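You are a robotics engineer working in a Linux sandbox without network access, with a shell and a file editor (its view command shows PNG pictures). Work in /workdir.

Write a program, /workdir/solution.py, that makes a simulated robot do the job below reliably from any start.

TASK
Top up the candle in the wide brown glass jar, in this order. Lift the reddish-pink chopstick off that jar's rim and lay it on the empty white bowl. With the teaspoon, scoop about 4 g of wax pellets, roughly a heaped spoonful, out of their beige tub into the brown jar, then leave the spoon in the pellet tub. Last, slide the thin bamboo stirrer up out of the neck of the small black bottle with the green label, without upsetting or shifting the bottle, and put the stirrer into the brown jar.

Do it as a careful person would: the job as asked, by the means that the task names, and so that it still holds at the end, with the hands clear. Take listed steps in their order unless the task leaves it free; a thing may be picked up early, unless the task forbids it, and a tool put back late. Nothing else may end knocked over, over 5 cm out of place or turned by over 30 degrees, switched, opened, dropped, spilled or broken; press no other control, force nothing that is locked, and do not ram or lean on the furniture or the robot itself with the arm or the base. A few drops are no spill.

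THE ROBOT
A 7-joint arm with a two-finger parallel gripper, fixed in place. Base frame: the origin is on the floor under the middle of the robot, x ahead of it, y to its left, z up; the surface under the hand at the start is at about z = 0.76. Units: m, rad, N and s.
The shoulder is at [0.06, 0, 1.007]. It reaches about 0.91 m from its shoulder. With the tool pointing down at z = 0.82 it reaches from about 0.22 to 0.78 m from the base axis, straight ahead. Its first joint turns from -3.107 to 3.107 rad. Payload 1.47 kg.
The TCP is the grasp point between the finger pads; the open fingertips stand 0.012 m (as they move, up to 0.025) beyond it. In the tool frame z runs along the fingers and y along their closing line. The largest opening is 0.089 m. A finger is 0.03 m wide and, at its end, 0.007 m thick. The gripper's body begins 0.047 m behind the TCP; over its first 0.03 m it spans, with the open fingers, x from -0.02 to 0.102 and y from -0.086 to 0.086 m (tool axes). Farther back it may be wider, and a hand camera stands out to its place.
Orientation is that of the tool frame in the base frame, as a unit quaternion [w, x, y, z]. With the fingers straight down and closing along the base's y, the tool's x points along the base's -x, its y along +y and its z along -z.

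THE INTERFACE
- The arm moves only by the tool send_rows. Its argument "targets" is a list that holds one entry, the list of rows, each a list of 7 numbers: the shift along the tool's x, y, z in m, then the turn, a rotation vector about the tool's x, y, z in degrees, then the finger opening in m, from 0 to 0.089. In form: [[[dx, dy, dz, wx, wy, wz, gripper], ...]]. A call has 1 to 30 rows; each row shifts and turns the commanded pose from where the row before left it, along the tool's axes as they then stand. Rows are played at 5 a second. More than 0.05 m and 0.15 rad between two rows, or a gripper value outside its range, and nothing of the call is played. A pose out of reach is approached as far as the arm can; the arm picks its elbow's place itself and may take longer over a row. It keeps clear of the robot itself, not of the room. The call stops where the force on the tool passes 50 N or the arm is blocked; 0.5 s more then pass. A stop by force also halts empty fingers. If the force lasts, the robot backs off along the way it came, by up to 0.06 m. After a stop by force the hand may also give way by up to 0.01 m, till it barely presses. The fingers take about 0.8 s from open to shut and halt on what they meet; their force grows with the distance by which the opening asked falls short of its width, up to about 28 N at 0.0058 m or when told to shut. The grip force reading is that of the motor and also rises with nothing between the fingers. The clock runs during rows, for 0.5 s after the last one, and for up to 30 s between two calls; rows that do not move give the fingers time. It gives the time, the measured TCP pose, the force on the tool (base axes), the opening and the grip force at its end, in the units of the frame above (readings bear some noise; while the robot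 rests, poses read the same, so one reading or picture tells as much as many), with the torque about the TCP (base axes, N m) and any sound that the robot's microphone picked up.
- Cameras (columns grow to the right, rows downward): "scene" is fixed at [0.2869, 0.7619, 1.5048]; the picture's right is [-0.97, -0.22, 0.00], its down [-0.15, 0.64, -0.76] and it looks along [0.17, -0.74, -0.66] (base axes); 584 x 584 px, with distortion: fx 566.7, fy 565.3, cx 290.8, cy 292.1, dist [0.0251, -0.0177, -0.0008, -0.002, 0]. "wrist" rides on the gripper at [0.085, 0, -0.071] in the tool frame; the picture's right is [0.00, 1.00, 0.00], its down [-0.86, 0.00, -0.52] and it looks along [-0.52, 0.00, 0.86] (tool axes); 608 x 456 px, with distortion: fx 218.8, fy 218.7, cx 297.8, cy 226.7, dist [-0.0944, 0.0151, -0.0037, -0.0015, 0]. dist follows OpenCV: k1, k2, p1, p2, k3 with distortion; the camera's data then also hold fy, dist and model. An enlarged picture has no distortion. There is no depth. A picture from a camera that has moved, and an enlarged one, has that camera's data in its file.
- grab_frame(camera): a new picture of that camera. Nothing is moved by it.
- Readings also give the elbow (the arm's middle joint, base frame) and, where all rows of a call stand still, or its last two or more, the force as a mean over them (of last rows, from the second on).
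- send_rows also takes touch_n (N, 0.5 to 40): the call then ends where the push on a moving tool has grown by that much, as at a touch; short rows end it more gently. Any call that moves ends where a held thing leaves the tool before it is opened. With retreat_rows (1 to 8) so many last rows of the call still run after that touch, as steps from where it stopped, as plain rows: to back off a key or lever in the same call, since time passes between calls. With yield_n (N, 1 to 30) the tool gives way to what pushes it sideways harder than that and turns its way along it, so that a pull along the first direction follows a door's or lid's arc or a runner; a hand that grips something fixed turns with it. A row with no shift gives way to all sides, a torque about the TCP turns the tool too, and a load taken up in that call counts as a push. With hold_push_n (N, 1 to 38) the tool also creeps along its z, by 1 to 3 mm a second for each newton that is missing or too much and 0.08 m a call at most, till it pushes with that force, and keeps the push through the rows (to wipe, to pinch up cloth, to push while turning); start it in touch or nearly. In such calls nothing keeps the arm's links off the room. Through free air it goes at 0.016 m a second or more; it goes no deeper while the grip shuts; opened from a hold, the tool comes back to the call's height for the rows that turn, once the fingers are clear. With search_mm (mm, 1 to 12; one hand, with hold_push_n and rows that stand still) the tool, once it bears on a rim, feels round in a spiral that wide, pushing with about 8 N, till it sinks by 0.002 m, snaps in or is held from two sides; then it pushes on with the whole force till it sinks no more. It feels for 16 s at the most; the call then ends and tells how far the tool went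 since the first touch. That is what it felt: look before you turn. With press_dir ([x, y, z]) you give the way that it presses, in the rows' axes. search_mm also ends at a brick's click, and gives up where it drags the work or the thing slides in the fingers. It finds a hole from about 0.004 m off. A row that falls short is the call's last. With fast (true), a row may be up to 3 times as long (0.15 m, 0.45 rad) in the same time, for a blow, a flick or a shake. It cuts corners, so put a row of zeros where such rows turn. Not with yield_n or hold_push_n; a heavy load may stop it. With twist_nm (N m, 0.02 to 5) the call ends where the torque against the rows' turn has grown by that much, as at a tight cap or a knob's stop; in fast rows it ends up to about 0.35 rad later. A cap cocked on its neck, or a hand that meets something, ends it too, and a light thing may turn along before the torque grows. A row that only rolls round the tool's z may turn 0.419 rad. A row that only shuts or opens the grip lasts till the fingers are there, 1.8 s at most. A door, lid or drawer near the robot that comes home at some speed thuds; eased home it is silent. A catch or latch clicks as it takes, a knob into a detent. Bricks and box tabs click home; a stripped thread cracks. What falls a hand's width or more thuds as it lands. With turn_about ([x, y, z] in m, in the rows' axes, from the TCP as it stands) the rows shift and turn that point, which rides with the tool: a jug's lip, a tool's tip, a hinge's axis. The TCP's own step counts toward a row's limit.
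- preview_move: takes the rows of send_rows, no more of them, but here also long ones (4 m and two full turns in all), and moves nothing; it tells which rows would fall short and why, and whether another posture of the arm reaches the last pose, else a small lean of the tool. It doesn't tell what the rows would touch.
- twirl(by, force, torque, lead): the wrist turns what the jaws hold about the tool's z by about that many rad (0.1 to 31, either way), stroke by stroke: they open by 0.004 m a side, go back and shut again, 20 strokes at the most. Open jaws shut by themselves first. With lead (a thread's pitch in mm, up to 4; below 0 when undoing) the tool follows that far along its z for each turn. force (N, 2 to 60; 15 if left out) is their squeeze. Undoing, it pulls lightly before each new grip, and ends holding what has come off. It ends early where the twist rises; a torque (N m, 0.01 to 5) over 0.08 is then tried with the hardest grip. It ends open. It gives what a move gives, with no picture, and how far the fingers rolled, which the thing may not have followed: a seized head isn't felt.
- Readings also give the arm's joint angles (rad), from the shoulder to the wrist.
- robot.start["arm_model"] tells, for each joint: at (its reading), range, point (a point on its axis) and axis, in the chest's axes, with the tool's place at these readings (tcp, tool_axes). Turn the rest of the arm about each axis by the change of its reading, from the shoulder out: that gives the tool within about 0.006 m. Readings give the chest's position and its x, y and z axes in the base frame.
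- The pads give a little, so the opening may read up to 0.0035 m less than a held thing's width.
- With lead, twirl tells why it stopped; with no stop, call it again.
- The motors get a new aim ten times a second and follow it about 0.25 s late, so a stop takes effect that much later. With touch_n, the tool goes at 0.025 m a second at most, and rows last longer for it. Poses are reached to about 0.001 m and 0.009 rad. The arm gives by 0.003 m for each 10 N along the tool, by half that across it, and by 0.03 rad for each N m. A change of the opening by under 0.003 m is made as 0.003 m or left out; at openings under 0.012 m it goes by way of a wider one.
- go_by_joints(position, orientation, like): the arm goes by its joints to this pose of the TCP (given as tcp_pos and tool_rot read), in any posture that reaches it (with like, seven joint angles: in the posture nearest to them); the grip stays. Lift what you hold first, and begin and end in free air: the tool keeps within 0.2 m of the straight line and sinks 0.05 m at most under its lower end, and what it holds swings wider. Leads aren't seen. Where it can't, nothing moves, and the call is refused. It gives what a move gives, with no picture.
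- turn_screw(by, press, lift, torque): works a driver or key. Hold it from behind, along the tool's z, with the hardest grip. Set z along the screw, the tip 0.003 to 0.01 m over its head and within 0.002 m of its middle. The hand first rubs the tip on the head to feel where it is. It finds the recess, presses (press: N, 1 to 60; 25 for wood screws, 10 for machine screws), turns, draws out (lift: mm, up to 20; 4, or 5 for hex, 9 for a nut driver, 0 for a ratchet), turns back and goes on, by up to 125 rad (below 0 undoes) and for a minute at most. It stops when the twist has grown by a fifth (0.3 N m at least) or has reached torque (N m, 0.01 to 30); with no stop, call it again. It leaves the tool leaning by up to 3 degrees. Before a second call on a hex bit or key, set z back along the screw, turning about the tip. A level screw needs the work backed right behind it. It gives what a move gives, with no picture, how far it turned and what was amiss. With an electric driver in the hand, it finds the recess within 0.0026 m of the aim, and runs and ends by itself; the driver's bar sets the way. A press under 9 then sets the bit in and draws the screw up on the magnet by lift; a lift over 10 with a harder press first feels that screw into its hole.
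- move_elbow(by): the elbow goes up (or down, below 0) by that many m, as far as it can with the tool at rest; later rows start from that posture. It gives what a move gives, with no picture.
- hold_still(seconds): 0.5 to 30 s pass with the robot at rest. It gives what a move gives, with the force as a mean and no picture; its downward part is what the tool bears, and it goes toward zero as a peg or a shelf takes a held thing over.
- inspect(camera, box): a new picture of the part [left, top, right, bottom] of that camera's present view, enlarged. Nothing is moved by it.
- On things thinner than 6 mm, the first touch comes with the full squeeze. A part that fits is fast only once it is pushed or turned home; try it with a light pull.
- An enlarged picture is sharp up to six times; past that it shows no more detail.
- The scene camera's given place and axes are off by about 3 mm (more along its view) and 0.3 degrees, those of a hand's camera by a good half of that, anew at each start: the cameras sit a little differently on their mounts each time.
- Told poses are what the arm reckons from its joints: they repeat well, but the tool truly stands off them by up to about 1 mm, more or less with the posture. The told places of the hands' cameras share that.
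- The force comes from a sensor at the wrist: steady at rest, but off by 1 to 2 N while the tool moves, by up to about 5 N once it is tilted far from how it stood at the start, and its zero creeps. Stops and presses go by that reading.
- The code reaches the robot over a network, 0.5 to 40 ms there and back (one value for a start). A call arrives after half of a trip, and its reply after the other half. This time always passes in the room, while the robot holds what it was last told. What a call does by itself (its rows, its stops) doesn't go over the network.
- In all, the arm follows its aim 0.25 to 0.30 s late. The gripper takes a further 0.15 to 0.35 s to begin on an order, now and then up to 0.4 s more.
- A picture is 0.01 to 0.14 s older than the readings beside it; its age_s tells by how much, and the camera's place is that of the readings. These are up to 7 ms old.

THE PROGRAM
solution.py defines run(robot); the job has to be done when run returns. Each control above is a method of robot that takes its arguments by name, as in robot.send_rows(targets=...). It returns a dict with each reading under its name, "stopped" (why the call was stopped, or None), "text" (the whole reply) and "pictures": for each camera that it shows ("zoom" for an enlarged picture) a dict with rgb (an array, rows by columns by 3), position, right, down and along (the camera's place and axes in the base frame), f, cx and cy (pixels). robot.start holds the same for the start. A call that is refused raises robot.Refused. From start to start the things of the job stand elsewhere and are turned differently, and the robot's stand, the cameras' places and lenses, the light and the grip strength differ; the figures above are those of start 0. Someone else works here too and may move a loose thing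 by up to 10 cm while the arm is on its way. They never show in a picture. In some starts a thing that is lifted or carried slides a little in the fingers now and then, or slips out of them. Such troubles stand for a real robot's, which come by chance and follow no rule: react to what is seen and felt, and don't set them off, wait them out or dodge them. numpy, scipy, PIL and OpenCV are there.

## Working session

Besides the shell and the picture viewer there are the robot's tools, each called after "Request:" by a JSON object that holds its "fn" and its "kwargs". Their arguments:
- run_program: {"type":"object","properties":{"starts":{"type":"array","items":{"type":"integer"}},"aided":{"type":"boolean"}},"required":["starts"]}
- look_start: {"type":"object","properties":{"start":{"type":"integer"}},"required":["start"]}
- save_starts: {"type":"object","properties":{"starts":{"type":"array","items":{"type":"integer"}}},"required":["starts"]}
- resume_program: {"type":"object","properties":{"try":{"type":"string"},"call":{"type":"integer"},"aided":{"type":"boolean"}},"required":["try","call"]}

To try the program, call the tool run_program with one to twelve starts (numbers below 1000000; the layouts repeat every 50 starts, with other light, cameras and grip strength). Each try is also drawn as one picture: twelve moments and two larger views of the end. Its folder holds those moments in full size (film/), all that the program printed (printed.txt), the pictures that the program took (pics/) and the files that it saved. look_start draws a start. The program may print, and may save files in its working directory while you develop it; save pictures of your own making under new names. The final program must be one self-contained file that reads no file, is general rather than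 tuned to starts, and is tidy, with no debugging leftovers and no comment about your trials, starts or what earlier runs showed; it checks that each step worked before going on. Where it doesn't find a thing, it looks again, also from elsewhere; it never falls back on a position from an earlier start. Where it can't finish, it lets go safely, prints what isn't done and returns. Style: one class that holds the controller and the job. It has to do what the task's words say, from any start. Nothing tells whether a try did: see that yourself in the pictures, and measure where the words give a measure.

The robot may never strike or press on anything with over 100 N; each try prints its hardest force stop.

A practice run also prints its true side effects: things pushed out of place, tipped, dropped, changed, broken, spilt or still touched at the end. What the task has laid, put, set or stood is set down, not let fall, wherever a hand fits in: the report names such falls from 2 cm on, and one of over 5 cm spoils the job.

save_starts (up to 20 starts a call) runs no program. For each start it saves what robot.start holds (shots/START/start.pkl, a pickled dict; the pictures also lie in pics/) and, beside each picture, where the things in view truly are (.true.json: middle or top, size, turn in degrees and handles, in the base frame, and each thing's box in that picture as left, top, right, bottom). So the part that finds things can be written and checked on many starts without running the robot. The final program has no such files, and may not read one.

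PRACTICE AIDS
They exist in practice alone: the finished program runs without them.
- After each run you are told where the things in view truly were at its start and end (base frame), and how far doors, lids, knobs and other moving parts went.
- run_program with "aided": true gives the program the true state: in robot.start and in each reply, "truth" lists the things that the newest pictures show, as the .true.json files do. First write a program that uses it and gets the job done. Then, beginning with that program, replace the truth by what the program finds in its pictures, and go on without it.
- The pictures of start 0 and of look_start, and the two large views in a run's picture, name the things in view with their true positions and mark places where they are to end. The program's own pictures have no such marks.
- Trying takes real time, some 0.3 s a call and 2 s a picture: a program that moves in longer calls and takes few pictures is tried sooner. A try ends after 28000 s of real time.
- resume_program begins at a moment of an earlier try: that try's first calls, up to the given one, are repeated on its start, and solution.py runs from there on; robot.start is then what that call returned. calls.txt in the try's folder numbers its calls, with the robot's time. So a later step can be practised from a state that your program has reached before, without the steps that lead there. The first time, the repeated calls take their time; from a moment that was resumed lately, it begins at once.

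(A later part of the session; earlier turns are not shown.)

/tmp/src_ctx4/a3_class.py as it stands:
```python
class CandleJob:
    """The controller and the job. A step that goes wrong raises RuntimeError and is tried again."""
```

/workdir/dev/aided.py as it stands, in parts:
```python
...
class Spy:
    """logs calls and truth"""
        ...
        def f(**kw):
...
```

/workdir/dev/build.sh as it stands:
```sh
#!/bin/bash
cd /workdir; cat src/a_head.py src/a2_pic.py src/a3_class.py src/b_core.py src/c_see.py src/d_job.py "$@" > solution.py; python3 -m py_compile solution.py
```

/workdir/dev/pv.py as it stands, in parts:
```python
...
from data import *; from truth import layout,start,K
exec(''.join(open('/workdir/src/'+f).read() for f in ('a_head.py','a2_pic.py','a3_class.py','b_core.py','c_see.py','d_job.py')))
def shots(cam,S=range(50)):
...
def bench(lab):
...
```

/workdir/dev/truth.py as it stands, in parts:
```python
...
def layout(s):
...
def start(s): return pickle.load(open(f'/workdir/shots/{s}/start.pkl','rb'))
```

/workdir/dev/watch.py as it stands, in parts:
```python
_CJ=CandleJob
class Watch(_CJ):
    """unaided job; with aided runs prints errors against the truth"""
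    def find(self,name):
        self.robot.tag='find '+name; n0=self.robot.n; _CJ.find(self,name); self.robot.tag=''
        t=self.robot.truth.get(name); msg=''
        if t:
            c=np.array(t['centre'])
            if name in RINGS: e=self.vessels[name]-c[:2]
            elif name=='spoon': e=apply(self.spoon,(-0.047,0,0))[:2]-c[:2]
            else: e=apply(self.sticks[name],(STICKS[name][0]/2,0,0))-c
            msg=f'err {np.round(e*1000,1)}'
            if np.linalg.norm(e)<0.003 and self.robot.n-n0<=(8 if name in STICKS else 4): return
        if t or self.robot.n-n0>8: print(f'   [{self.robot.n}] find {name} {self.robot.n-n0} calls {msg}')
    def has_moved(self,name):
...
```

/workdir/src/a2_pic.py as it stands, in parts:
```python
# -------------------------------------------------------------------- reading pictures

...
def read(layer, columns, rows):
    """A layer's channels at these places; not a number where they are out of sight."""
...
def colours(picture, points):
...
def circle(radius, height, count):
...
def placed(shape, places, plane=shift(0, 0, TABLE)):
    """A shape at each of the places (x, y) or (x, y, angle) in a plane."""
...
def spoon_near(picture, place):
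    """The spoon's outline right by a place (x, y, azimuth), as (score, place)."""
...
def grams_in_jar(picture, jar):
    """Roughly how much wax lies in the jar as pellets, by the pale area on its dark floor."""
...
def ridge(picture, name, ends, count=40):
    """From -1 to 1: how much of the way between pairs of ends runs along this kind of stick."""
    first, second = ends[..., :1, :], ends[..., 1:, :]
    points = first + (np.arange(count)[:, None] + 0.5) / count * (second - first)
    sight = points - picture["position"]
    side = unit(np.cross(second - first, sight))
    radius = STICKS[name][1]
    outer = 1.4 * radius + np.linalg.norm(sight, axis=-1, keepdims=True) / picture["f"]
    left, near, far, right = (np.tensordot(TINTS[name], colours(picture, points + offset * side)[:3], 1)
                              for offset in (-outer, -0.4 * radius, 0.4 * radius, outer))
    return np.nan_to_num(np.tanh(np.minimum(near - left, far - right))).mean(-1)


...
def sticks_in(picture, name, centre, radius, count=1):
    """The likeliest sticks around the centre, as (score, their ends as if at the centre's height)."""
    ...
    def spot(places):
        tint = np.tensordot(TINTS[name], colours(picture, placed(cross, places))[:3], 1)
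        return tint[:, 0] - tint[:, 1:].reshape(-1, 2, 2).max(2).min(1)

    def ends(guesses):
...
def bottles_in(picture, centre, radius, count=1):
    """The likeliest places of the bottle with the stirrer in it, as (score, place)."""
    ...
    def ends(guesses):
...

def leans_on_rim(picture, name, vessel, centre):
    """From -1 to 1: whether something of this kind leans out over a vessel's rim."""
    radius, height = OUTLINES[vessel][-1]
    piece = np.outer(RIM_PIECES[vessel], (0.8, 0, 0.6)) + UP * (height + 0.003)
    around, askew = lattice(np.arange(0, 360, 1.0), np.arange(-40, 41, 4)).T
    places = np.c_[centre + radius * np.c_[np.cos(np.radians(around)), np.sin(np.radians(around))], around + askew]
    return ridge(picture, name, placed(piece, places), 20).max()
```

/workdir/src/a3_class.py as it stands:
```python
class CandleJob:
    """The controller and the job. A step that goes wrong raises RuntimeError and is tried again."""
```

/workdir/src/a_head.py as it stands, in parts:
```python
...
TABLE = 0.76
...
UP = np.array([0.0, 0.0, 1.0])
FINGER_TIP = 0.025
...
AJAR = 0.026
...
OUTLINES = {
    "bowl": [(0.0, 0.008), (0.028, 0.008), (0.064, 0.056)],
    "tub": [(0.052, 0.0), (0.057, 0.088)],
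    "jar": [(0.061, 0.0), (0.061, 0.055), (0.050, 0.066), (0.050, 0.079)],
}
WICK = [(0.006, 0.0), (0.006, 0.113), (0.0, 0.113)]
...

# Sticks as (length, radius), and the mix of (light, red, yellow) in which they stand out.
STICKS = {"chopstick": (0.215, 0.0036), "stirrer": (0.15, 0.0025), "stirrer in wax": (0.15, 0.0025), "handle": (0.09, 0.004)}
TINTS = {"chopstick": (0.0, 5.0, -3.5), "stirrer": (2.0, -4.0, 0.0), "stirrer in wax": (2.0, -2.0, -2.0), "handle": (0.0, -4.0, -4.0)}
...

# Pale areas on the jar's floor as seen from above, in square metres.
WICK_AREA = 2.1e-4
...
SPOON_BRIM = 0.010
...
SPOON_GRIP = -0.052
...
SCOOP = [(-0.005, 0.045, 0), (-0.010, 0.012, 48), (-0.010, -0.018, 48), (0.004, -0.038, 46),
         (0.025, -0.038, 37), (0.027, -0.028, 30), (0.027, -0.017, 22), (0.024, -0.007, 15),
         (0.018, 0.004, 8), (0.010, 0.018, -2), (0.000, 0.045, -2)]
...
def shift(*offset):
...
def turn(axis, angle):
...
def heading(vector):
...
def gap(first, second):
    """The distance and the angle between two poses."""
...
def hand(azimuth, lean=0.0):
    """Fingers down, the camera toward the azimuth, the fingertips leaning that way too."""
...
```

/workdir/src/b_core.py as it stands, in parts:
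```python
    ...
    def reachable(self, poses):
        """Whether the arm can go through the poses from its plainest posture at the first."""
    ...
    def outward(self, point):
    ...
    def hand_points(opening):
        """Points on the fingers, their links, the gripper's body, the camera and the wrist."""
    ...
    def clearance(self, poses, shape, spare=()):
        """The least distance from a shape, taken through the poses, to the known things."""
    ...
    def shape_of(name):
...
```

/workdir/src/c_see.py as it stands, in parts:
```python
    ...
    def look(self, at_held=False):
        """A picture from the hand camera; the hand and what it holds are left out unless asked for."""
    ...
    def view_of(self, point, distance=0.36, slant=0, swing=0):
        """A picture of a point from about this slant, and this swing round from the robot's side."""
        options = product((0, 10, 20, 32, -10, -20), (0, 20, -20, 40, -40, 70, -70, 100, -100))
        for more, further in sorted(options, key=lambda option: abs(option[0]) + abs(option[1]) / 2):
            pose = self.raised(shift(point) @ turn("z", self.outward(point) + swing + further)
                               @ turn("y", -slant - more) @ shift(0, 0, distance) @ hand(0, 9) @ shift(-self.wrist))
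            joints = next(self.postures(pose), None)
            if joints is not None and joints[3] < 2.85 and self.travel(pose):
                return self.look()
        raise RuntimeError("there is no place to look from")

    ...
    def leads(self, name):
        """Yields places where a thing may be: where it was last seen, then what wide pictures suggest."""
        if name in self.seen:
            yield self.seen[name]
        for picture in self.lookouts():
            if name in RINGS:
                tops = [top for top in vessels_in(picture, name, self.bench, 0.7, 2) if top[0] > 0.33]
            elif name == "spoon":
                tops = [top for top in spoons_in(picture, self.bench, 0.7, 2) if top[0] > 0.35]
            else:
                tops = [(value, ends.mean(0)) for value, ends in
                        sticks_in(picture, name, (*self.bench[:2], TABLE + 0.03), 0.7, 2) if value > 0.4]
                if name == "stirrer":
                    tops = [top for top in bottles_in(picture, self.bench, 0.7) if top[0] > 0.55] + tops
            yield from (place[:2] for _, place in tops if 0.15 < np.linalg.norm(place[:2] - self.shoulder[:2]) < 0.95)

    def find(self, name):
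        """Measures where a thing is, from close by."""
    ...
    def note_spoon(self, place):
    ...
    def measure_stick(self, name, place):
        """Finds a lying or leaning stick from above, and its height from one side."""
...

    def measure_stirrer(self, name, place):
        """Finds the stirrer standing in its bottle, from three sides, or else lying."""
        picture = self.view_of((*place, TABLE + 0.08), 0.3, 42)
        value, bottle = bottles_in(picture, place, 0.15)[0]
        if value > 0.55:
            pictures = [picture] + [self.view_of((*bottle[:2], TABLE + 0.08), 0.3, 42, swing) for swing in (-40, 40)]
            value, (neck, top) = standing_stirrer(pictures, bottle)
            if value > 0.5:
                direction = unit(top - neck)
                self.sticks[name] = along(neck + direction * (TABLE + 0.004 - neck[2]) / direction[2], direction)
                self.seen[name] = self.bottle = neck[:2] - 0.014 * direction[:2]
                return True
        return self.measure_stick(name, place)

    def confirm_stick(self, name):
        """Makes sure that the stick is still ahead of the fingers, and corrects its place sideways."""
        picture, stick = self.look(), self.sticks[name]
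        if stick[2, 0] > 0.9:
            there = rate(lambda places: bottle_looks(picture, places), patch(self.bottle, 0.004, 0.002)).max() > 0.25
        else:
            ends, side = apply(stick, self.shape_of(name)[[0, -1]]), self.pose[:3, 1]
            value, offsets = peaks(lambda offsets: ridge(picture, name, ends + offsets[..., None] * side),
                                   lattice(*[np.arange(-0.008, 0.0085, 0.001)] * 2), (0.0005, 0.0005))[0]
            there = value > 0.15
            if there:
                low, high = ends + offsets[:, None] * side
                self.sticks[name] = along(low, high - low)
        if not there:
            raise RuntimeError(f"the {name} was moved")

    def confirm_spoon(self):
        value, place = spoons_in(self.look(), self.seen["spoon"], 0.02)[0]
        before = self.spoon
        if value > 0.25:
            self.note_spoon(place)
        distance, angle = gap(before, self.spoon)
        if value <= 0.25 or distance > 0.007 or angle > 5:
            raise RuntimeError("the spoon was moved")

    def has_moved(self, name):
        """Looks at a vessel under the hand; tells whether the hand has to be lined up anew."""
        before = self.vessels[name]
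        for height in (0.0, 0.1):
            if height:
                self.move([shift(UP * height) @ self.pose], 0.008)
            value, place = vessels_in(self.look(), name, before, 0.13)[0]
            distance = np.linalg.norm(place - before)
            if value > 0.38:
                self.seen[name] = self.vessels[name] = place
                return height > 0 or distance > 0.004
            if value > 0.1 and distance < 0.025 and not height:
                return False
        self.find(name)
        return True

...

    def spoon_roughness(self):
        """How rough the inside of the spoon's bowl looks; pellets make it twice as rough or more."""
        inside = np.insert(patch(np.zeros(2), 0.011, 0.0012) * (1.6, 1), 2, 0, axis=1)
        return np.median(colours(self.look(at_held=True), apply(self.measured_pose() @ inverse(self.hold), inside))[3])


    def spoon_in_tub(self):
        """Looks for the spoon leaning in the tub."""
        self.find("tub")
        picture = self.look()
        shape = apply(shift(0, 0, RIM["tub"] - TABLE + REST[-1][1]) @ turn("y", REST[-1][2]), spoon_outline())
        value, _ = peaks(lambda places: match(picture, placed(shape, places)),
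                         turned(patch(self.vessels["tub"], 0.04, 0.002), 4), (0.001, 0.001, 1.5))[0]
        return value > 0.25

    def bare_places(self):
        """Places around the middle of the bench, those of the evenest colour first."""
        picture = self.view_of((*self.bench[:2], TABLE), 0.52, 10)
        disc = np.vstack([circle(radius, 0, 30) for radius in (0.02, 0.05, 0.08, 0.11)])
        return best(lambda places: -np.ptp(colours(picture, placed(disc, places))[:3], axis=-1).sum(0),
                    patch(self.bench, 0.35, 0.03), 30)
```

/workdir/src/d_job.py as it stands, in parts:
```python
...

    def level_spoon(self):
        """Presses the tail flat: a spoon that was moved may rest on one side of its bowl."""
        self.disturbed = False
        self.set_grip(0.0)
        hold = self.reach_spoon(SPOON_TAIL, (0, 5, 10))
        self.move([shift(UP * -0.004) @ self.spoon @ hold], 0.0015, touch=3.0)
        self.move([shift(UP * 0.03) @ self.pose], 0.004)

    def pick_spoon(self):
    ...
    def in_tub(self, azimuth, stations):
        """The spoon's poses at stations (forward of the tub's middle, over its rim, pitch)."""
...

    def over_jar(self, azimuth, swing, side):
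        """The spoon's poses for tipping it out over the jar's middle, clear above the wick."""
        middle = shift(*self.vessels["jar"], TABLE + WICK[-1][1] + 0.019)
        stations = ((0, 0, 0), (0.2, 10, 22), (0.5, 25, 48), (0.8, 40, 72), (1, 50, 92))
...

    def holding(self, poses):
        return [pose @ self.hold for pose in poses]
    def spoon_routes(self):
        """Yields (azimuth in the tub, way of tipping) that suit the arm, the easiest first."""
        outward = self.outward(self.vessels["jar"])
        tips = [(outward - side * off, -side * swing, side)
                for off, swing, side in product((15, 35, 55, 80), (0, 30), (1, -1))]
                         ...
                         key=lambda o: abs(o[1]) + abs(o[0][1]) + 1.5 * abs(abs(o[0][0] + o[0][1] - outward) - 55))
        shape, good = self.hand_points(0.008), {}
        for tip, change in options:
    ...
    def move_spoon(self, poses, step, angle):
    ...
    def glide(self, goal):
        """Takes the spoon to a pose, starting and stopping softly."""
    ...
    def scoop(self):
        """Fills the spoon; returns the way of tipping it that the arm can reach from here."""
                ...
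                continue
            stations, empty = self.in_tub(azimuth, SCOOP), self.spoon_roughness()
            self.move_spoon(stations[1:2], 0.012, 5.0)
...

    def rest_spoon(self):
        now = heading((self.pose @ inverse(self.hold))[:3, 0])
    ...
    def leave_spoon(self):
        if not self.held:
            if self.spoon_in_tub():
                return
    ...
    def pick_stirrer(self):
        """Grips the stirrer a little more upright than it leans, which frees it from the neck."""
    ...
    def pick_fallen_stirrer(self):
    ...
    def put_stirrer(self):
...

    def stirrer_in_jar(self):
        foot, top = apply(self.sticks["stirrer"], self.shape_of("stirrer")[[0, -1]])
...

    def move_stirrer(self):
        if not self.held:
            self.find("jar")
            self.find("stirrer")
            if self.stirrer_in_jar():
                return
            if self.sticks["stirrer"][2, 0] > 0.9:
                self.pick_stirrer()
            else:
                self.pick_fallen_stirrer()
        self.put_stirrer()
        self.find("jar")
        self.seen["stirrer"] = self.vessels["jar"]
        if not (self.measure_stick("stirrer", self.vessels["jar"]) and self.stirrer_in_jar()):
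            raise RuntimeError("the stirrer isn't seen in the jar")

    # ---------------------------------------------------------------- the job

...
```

```bash
cd /workdir; python3 - <<'E'
def sub(path,old,new):
    s=open(path).read(); assert s.count(old)==1,(path,old[:60],s.count(old)); open(path,'w').write(s.replace(old,new))
def cut(path,first,last,new):
    s=open(path).read(); a=s.index(first); b=s.index(last,a) if last else len(s); open(path,'w').write(s[:a]+new+s[b:])
H,P,B,C,D=['src/'+f for f in('a_head.py','a2_pic.py','b_core.py','c_see.py','d_job.py')]
cut(H,'# Sticks as (length','# Pale areas','''# Sticks as (length, radius).
STICKS = {"chopstick": (0.215, 0.0036), "stirrer": (0.15, 0.0025)}

# Thin things as (radius, the mix of light, red and yellow in which they stand out).
STREAKS = {"chopstick": (0.0036, (0, 5, -3.5)), "stirrer": (0.0025, (2, -4, 0)),
           "stirrer in wax": (0.0025, (2, -2, -2)), "handle": (0.004, (0, -2, -6))}

# What is to lean in a vessel, and the stretch of it before and after the rim that shows well.
LEANERS = {"jar": ("stirrer in wax", (-0.035, 0.015)), "tub": ("handle", (-0.012, 0.025))}

''')
sub(P,'radius = STICKS[name][1]\n    outer','radius, tint = STREAKS[name]\n    outer')
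sub(P,'np.tensordot(TINTS[name], colours(picture, points + offset','np.tensordot(tint, colours(picture, points + offset')
sub(P,'np.tensordot(TINTS[name], colours(picture, placed(cross','np.tensordot(STREAKS[name][1], colours(picture, placed(cross')
cut(P,'def leans_on_rim(',None,'''def leans_on_rim(picture, vessel, centre):
    """From -1 to 1: whether the thing that belongs in a vessel leans out over its rim."""
    (radius, height), (name, stretch) = OUTLINES[vessel][-1], LEANERS[vessel]
    piece = np.outer(stretch, (0.8, 0, 0.6)) + UP * (height + 0.003)
    rim = centre + circle(radius, 0, 360)[:, :2]
    places = np.vstack([np.c_[rim, np.arange(360) + askew] for askew in range(-40, 41, 4)])
    return ridge(picture, name, placed(piece, places), 20).max()
''')
sub(C,'''@ hand(0, 9) @ shift(-self.wrist))''','''@ aim @ shift(-self.wrist))''')
sub(C,'''        options = product((0, 10, 20, 32''','''        aim = hand(0, 0 if self.held else 9)
        options = product((0, 10, 20, 32''')
cut(C,'            else:\n                tops = [(value, ends.mean(0))','            yield from','''            else:
                tops = [top for top in bottles_in(picture, self.bench, 0.7) if name == "stirrer" and top[0] > 0.55]
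                if name == "chopstick" or self.bottle is not None:
                    tops += [(value, ends.mean(0)) for value, ends in
                             sticks_in(picture, name, (*self.bench[:2], TABLE + 0.03), 0.7, 2) if value > 0.4]
''')
cut(C,'    def measure_stirrer(','            value, (neck, top)','''    def measure_stirrer(self, name, place):
        """Finds the stirrer standing in its bottle, from three sides, or else where it has fallen."""
        value, bottle = bottles_in(self.view_of((*place, TABLE + 0.08), 0.3, 42), place, 0.4)[0]
        if value > 0.55:
            pictures = [self.view_of((*bottle[:2], TABLE + 0.08), 0.3, 42, swing) for swing in (0, -40, 40)]
''')
sub(C,'''        return self.measure_stick(name, place)
''','''        return self.bottle is not None and self.measure_stick(name, place)
''')
cut(C,'    def confirm_spoon(','    def has_moved(','''    def confirm_spoon(self):
        """Makes sure that the spoon is still under the fingers, and corrects its place."""
        before = self.spoon
        value, place = spoon_near(self.look(), np.r_[before[:2, 3], heading(before[:3, 0])])
        self.note_spoon(place)
        distance, angle = gap(before, self.spoon)
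        if value < 0.38 or distance > 0.008 or angle > 6:
            raise RuntimeError("the spoon was moved")

''')
cut(C,'    def spoon_roughness(','    def bare_places(','''    def pellets_in_jar(self):
        grams = grams_in_jar(self.view_of((*self.vessels["jar"], TABLE), 0.33), self.vessels["jar"])
        return grams > 1.6

    def leans_in(self, vessel):
        """Looks from up to three sides whether the spoon leans in the tub, or the stirrer in the jar."""
        self.find(vessel)
        centre = self.vessels[vessel]
        return any(leans_on_rim(self.view_of((*centre, TABLE), 0.33, slant, swing), vessel, centre) > 0.42
                   for slant, swing in ((0, 0), (12, 50), (12, -50)))

''')
cut(D,'            stations, empty = self.in_tub','    def rest_spoon(','''            stations = self.in_tub(azimuth, SCOOP)
            self.move_spoon(stations[1:2], 0.012, 5.0)
            self.move_spoon(stations[2:], 0.004, 2.5)
            return tip
        raise RuntimeError("the spoon couldn't be lined up with the tub")

    def pour(self, tip):
        for _ in range(5):
            stations = self.over_jar(*tip)
            self.glide(stations[0])
            if not self.has_moved("jar"):
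                self.poured = True
                self.move_spoon(stations[1:], 0.01, 3.0)
                self.robot.hold_still(seconds=1.0)
                self.move_spoon(stations[-2::-1], 0.02, 7.0)
                return
        raise RuntimeError("the spoon couldn't be lined up with the jar")

    def add_pellets(self):
        if not self.held:
            self.find("jar")
        if self.poured and self.pellets_in_jar():
            return
        if not self.held:
            self.find("tub")
            self.pick_spoon()
        self.pour(self.scoop())
        if not self.pellets_in_jar():
            raise RuntimeError("too few pellets show in the jar")

''')
s=open(D).read().replace('self.spoon_in_tub()','self.leans_in("tub")'); open(D,'w').write(s)
cut(D,'    def stirrer_in_jar(','    # ------','''    def move_stirrer(self):
        if not self.held:
            if self.bottle is not None and self.leans_in("jar"):
                return
            self.find("jar")
            self.seen.setdefault("stirrer", self.vessels["jar"])
            self.find("stirrer")
            if self.sticks["stirrer"][2, 0] > 0.9:
                self.pick_stirrer()
            else:
                self.pick_fallen_stirrer()
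        self.put_stirrer()
        self.seen["stirrer"] = self.vessels["jar"]
        if not self.leans_in("jar"):
            raise RuntimeError("the stirrer doesn't lean in the jar")

''')
W='dev/watch.py'
cut(W,'    def spoon_roughness(','    def confirm_stick(','')
cut(W,'    def spoon_in_tub(','    def level_spoon(','''    def leans_in(self,v):
        self.robot.tag='leans '+v; r=_CJ.leans_in(self,v); self.robot.tag=''; return r
    def pellets_in_jar(self):
        self.robot.tag='grams'; r=_CJ.pellets_in_jar(self); self.robot.tag=''; return r
''')
cut(W,'    def move_stirrer(',None,'''def _logged(f,label):
    def g(*a):
        r=f(*a); VALUES.append(f'{label}{r:.2f}'); return r
    return g
VALUES=[]; grams_in_jar=_logged(grams_in_jar,'g'); leans_on_rim=_logged(leans_on_rim,'lean')
def run(robot):
    spy=Spy(robot); job=Watch(spy); spy.job=job
    job.run(); print(*VALUES,'calls',spy.n,'cpu',round(time.process_time()))
''')
sub(W,"        self.robot.tag='find '+name; n0=self.robot.n; _CJ.find(self,name); self.robot.tag=''","        was=self.robot.tag; self.robot.tag='find '+name; n0=self.robot.n; _CJ.find(self,name); self.robot.tag=was")
sub(W,"if np.linalg.norm(e)<0.003 and self.robot.n-n0<=(8 if name in STICKS else 4): return","if np.linalg.norm(e)<0.005 and self.robot.n-n0<=(10 if name in STICKS else 6): return")
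sub(W,"if t or self.robot.n-n0>8:","if t or self.robot.n-n0>10:")
E
dev/build.sh dev/aided.py dev/watch.py
cat > dev/t6.py <<'E'
from pv import *
import random
bad=0;tot=0
for s in range(int(sys.argv[1]),50,2):
    j=CandleJob(type('R',(),{'start':start(s)})()); t=layout(s)
    for n in('jar','tub','bowl'): j.vessels[n]=np.array(t[n]['centre'][:2])
    msg=''
    for lean,pitch,slide in [(5,0,0),(-5,0,0),(15,0,0),(5,15,0),(5,25,-.004),(5,-10,0),(5,0,-.008),(5,0,.008),(-5,12,-.008)]:
        hold=shift(SPOON_GRIP-slide,0,0)@turn('y',-pitch)@shift(0,0,.0019-SPOON_BRIM)@hand(0,lean)@shift(0,0,-FINGER_TIP)
        j.hold=hold; j.held='spoon'; t0=time.time()
        r=next(j.spoon_routes(),None); tot+=1
        if r is None: bad+=1; msg+=f' {(lean,pitch,slide)}'
    if msg: print(s,msg,flush=True)
print(bad,tot)
E
cd dev; (OMP_NUM_THREADS=1 timeout 550 python3 t6.py 0 > /tmp/a0.txt &  OMP_NUM_THREADS=1 timeout 550 python3 t6.py 1 > /tmp/a1.txt; wait); cat /tmp/a0.txt /tmp/a1.txt | cut -c1-150 | head -60
```

```text
24  (-5, 0, 0) (5, -10, 0)
26  (-5, 0, 0) (5, -10, 0)
4 225
1  (-5, 0, 0) (5, -10, 0)
15  (-5, 0, 0) (5, -10, 0)
25  (-5, 0, 0) (5, -10, 0)
35  (-5, 0, 0) (5, -10, 0)
8 225
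```

```bash
cd /workdir/dev; cat > t7.py <<'E'
from pv import *
for s in (24,1,15,14):
  for lean in (5,-5):
    j=CandleJob(type('R',(),{'start':start(s)})()); t=layout(s)
    for n in('jar','tub','bowl'): j.vessels[n]=np.array(t[n]['centre'][:2])
    j.hold=shift(SPOON_GRIP,0,.0019-SPOON_BRIM)@hand(0,lean)@shift(0,0,-FINGER_TIP); j.held='spoon'
    o=j.outward(j.vessels['jar']); sh=j.hand_points(0.008); m=''
    for off,swing,side in product((15,35,55,80),(0,30),(1,-1)):
        p=j.holding(j.over_jar(o-side*off,-side*swing,side)); m+=' %d%s'%(j.clearance(p,sh)*1000,'+' if j.reachable(p) else '-')
    print(s,lean,'%.2f'%np.linalg.norm(j.vessels['jar']-j.shoulder[:2]),'pour',m); m=''
    for az in range(-150,181,30):
        p=j.holding(j.in_tub(o+az,SCOOP)); m+=' %d%s'%(j.clearance(p,sh,('tub',))*1000,'+' if j.reachable(p) else '-')
    print('    scoop',m,'tub',round(j.clearance(p,sh)*1000), 'routes',len(list(j.spoon_routes())))
E
OMP_NUM_THREADS=1 python3 t7.py
```

```text
24 5 0.74 pour  33- 37- 33+ 37+ 36+ 37+ 37+ 37+ 36+ 37+ 37+ 37+ 37- 37- 37- 37-
    scoop  66+ 66+ 66+ 66+ 66+ 66+ 66+ 66+ 66+ 66+ 66+ 66+ tub 5 routes 93
24 -5 0.74 pour  19- 26- 2- 26- 25- 26- 15- 26- 17- 26- 26- 26- 26- 26- 26- 17-
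    scoop  62+ 62+ 62+ 62+ 62+ 62+ 62+ 62+ 62+ 62+ 62+ 62+ tub 8 routes 0
1 5 0.75 pour  37- 37- 34+ 37+ 34+ 37+ 37+ 37+ 37- 37- 37- 37- 37- 37- 37- 34-
    scoop  66+ 66+ 66+ 66+ 54+ 36+ 37+ 66+ 66+ 66+ 66+ 66+ tub 5 routes 64
1 -5 0.75 pour  26- 26- 6- 26- 17- 26- 26- 26- 21- 26- 26- 26- 26- 26- 26- 26-
    scoop  62+ 62+ 62+ 62+ 41- 9- 11+ 62+ 62+ 62+ 62+ 62+ tub 8 routes 0
15 5 0.74 pour  33- 37- 37+ 37+ 35+ 37+ 37+ 37+ 37+ 37+ 37+ 35+ 37- 35- 37- 37-
    scoop  66+ 66+ 66+ 66+ 66+ 66+ 66+ 66+ 66+ 66+ 66+ 66+ tub 5 routes 91
15 -5 0.74 pour  26- 26- 26- 26- 24- 26- 11- 26- 17- 26- 14- 21- 12- 26- 26- 8-
    scoop  62+ 62+ 62+ 62+ 62+ 62+ 62+ 62+ 62+ 62+ 62+ 62+ tub 8 routes 0
14 5 0.70 pour  37+ 37+ 37+ 37+ 37+ 37+ 33+ 33+ 35+ 37+ 37- 34- 33+ 33+ 37+ 37+
    scoop  66+ 66+ 66+ 66+ 65+ 62+ 66+ 66+ 66+ 66+ 66+ 66- tub 5 routes 140
14 -5 0.70 pour  26- 26- 26+ 26+ 26+ 26+ 3+ 26+ 13+ 26+ 4+ 12+ 10- 2- 26- 17-
    scoop  62+ 62+ 62+ 52+ 46+ 47+ 58+ 62+ 62+ 62+ 62+ 62- tub 8 routes 83
```

```bash
cd /workdir; python3 - <<'E'
exec(open('/dev/stdin').read()) if 0 else None
open('dev/ed.py','w').write('''def sub(path,old,new):
    s=open(path).read(); assert s.count(old)==1,(path,old[:60],s.count(old)); open(path,'w').write(s.replace(old,new))
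def cut(path,first,last,new):
    s=open(path).read(); a=s.index(first); b=s.index(last,a) if last else len(s); open(path,'w').write(s[:a]+new+s[b:])
H,P,B,C,D=['/workdir/src/'+f for f in('a_head.py','a2_pic.py','b_core.py','c_see.py','d_job.py')]
W='/workdir/dev/watch.py'
''')
exec(open('dev/ed.py').read())
cut(D,'    def over_jar(','    def holding(','''    def over_jar(self, azimuth, swing, side, dip):
        """The spoon's poses for tipping it out over the jar's middle, clear above the wick."""
        middle = shift(*self.vessels["jar"], TABLE + WICK[-1][1] + 0.019)
        return [middle @ turn("z", azimuth + share * swing) @ turn("y", share * dip) @ turn("x", side * roll)
                @ shift(-0.005, side * 0.005, 0) for share, roll in ((0, 0), (0.2, 22), (0.5, 48), (0.8, 72), (1, 92))]

''')
cut(D,'        tips = [(outward','        shape, good','''        tips = [(outward - side * off, -side * swing, side, dip)
                for off, swing, side, dip in product((15, 35, 55, 80), (0, 30), (1, -1), (50, 38, 26))]
        options = sorted(product(tips, (0, 25, -25, 50, -50, 80, -80, 110, -110, 140, -140)),
                         key=lambda o: abs(o[1]) + abs(o[0][1]) - 20 * o[0][3]
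                         + 1.5 * abs(abs(o[0][0] + o[0][1] - outward) - 55))
''')
E
cd dev; sed -i 's/(-5,12,-.008)\]/(-5,12,-.008),(-5,-10,0)]/' t6.py; (OMP_NUM_THREADS=1 timeout 550 python3 t6.py 0 > /tmp/a0.txt &  OMP_NUM_THREADS=1 timeout 550 python3 t6.py 1 > /tmp/a1.txt; wait); cat /tmp/a0.txt /tmp/a1.txt | cut -c1-150 | head -30
cat > t8.py <<'E'
from pv import *
rng=np.random.default_rng(0); res={}
for s in range(50):
    j=CandleJob(type('R',(),{'start':start(s)})()); t=layout(s)
    for n in('jar','tub','bowl'): j.vessels[n]=np.array(t[n]['centre'][:2])
    T=t['spoon']; S0=shift(*T['centre'][:2],TABLE+SPOON_BRIM)@turn('z',T['yaw'])@shift(0.047,0,0)
    for k in range(13):
        S=shift(rng.uniform(.05,.1)*turn('z',rng.uniform(0,360))[:3,0]*(k>0))@S0
        if j.clearance([S],j.shape_of('spoon'),('table',))<0.01: continue
        for lean in (5,0,10,15,-5,25,-15,None):
            if lean is None: break
            g=S@shift(SPOON_GRIP,0,0.016*np.sin(np.radians(abs(lean)))-SPOON_BRIM)@hand(0,lean)@shift(0,0,-FINGER_TIP)
            if j.clearance([shift(UP*.07)@g,g],j.hand_points(AJAR),('table',))>0.004: break
        res.setdefault(k>0,[]).append(lean)
        if lean is None: res.setdefault('gap',[]).append(round(j.clearance([S],j.shape_of('spoon'),('table',))*1000))
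import collections
print({k:collections.Counter(v) for k,v in res.items() if k!='gap'},sorted(res['gap']))
E
OMP_NUM_THREADS=1 python3 t8.py
```

```text
14  (-5, -10, 0)
18  (-5, -10, 0)
24  (-5, 0, 0) (5, -10, 0) (-5, -10, 0)
26  (-5, 0, 0) (5, -10, 0) (-5, -10, 0)
38  (-5, -10, 0)
40  (-5, -10, 0)
42  (-5, -10, 0)
48  (-5, -10, 0)
12 250
1  (-5, 0, 0) (5, -10, 0) (-5, -10, 0)
9  (-5, -10, 0)
13  (-5, -10, 0)
15  (-5, 0, 0) (5, -10, 0) (-5, -10, 0)
17  (-5, -10, 0)
23  (-5, -10, 0)
25  (-5, 0, 0) (5, -10, 0) (-5, -10, 0)
27  (-5, -10, 0)
31  (-5, -10, 0)
35  (-5, 0, 0) (5, -10, 0) (-5, -10, 0)
41  (-5, -10, 0)
43  (-5, -10, 0)
45  (-5, -10, 0)
21 250
{False: Counter({5: 50}), True: Counter({5: 577, None: 6, -5: 3, -15: 1})} [15, 18, 23, 31, 38, 43]
```

```bash
cd /workdir; python3 - <<'E'
exec(open('dev/ed.py').read())
cut(D,'    def over_jar(','    def holding(','''    def over_jar(self, azimuth, swing, side, rear):
        """The spoon's poses for tipping it out over the jar's middle, clear above the wick."""
        middle = shift(*self.vessels["jar"], TABLE + WICK[-1][1] + 0.019)
        stations = ((0, 0), (0.2, 22), (0.5, 48), (0.8, 72), (1, 92))
        return [middle @ turn("z", azimuth + share * swing) @ turn("y", 50 * share - rear) @ turn("x", side * roll)
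                @ shift(-0.005, side * 0.005, 0) for share, roll in stations]

''')
cut(D,'        tips = [(outward','        shape, good','''        tips = [(outward - side * off, -side * swing, side, rear)
                for off, swing, side, rear in product((15, 35, 55, 80), (0, 30), (1, -1), (0, 5, 10))]
        options = sorted(product(tips, (0, 25, -25, 50, -50, 80, -80, 110, -110, 140, -140)),
                         key=lambda o: abs(o[1]) + abs(o[0][1]) + 40 * o[0][3]
                         + 1.5 * abs(abs(o[0][0] + o[0][1] - outward) - 55))
''')
E
dev/build.sh dev/aided.py dev/watch.py; cd dev; sed -i 's/,(-5,-10,0)\]/]/' t6.py; (OMP_NUM_THREADS=1 timeout 550 python3 t6.py 0 > /tmp/a0.txt &  OMP_NUM_THREADS=1 timeout 550 python3 t6.py 1 > /tmp/a1.txt; wait); cat /tmp/a0.txt /tmp/a1.txt | cut -c1-150 | head
```

```text
0 225
0 225
```

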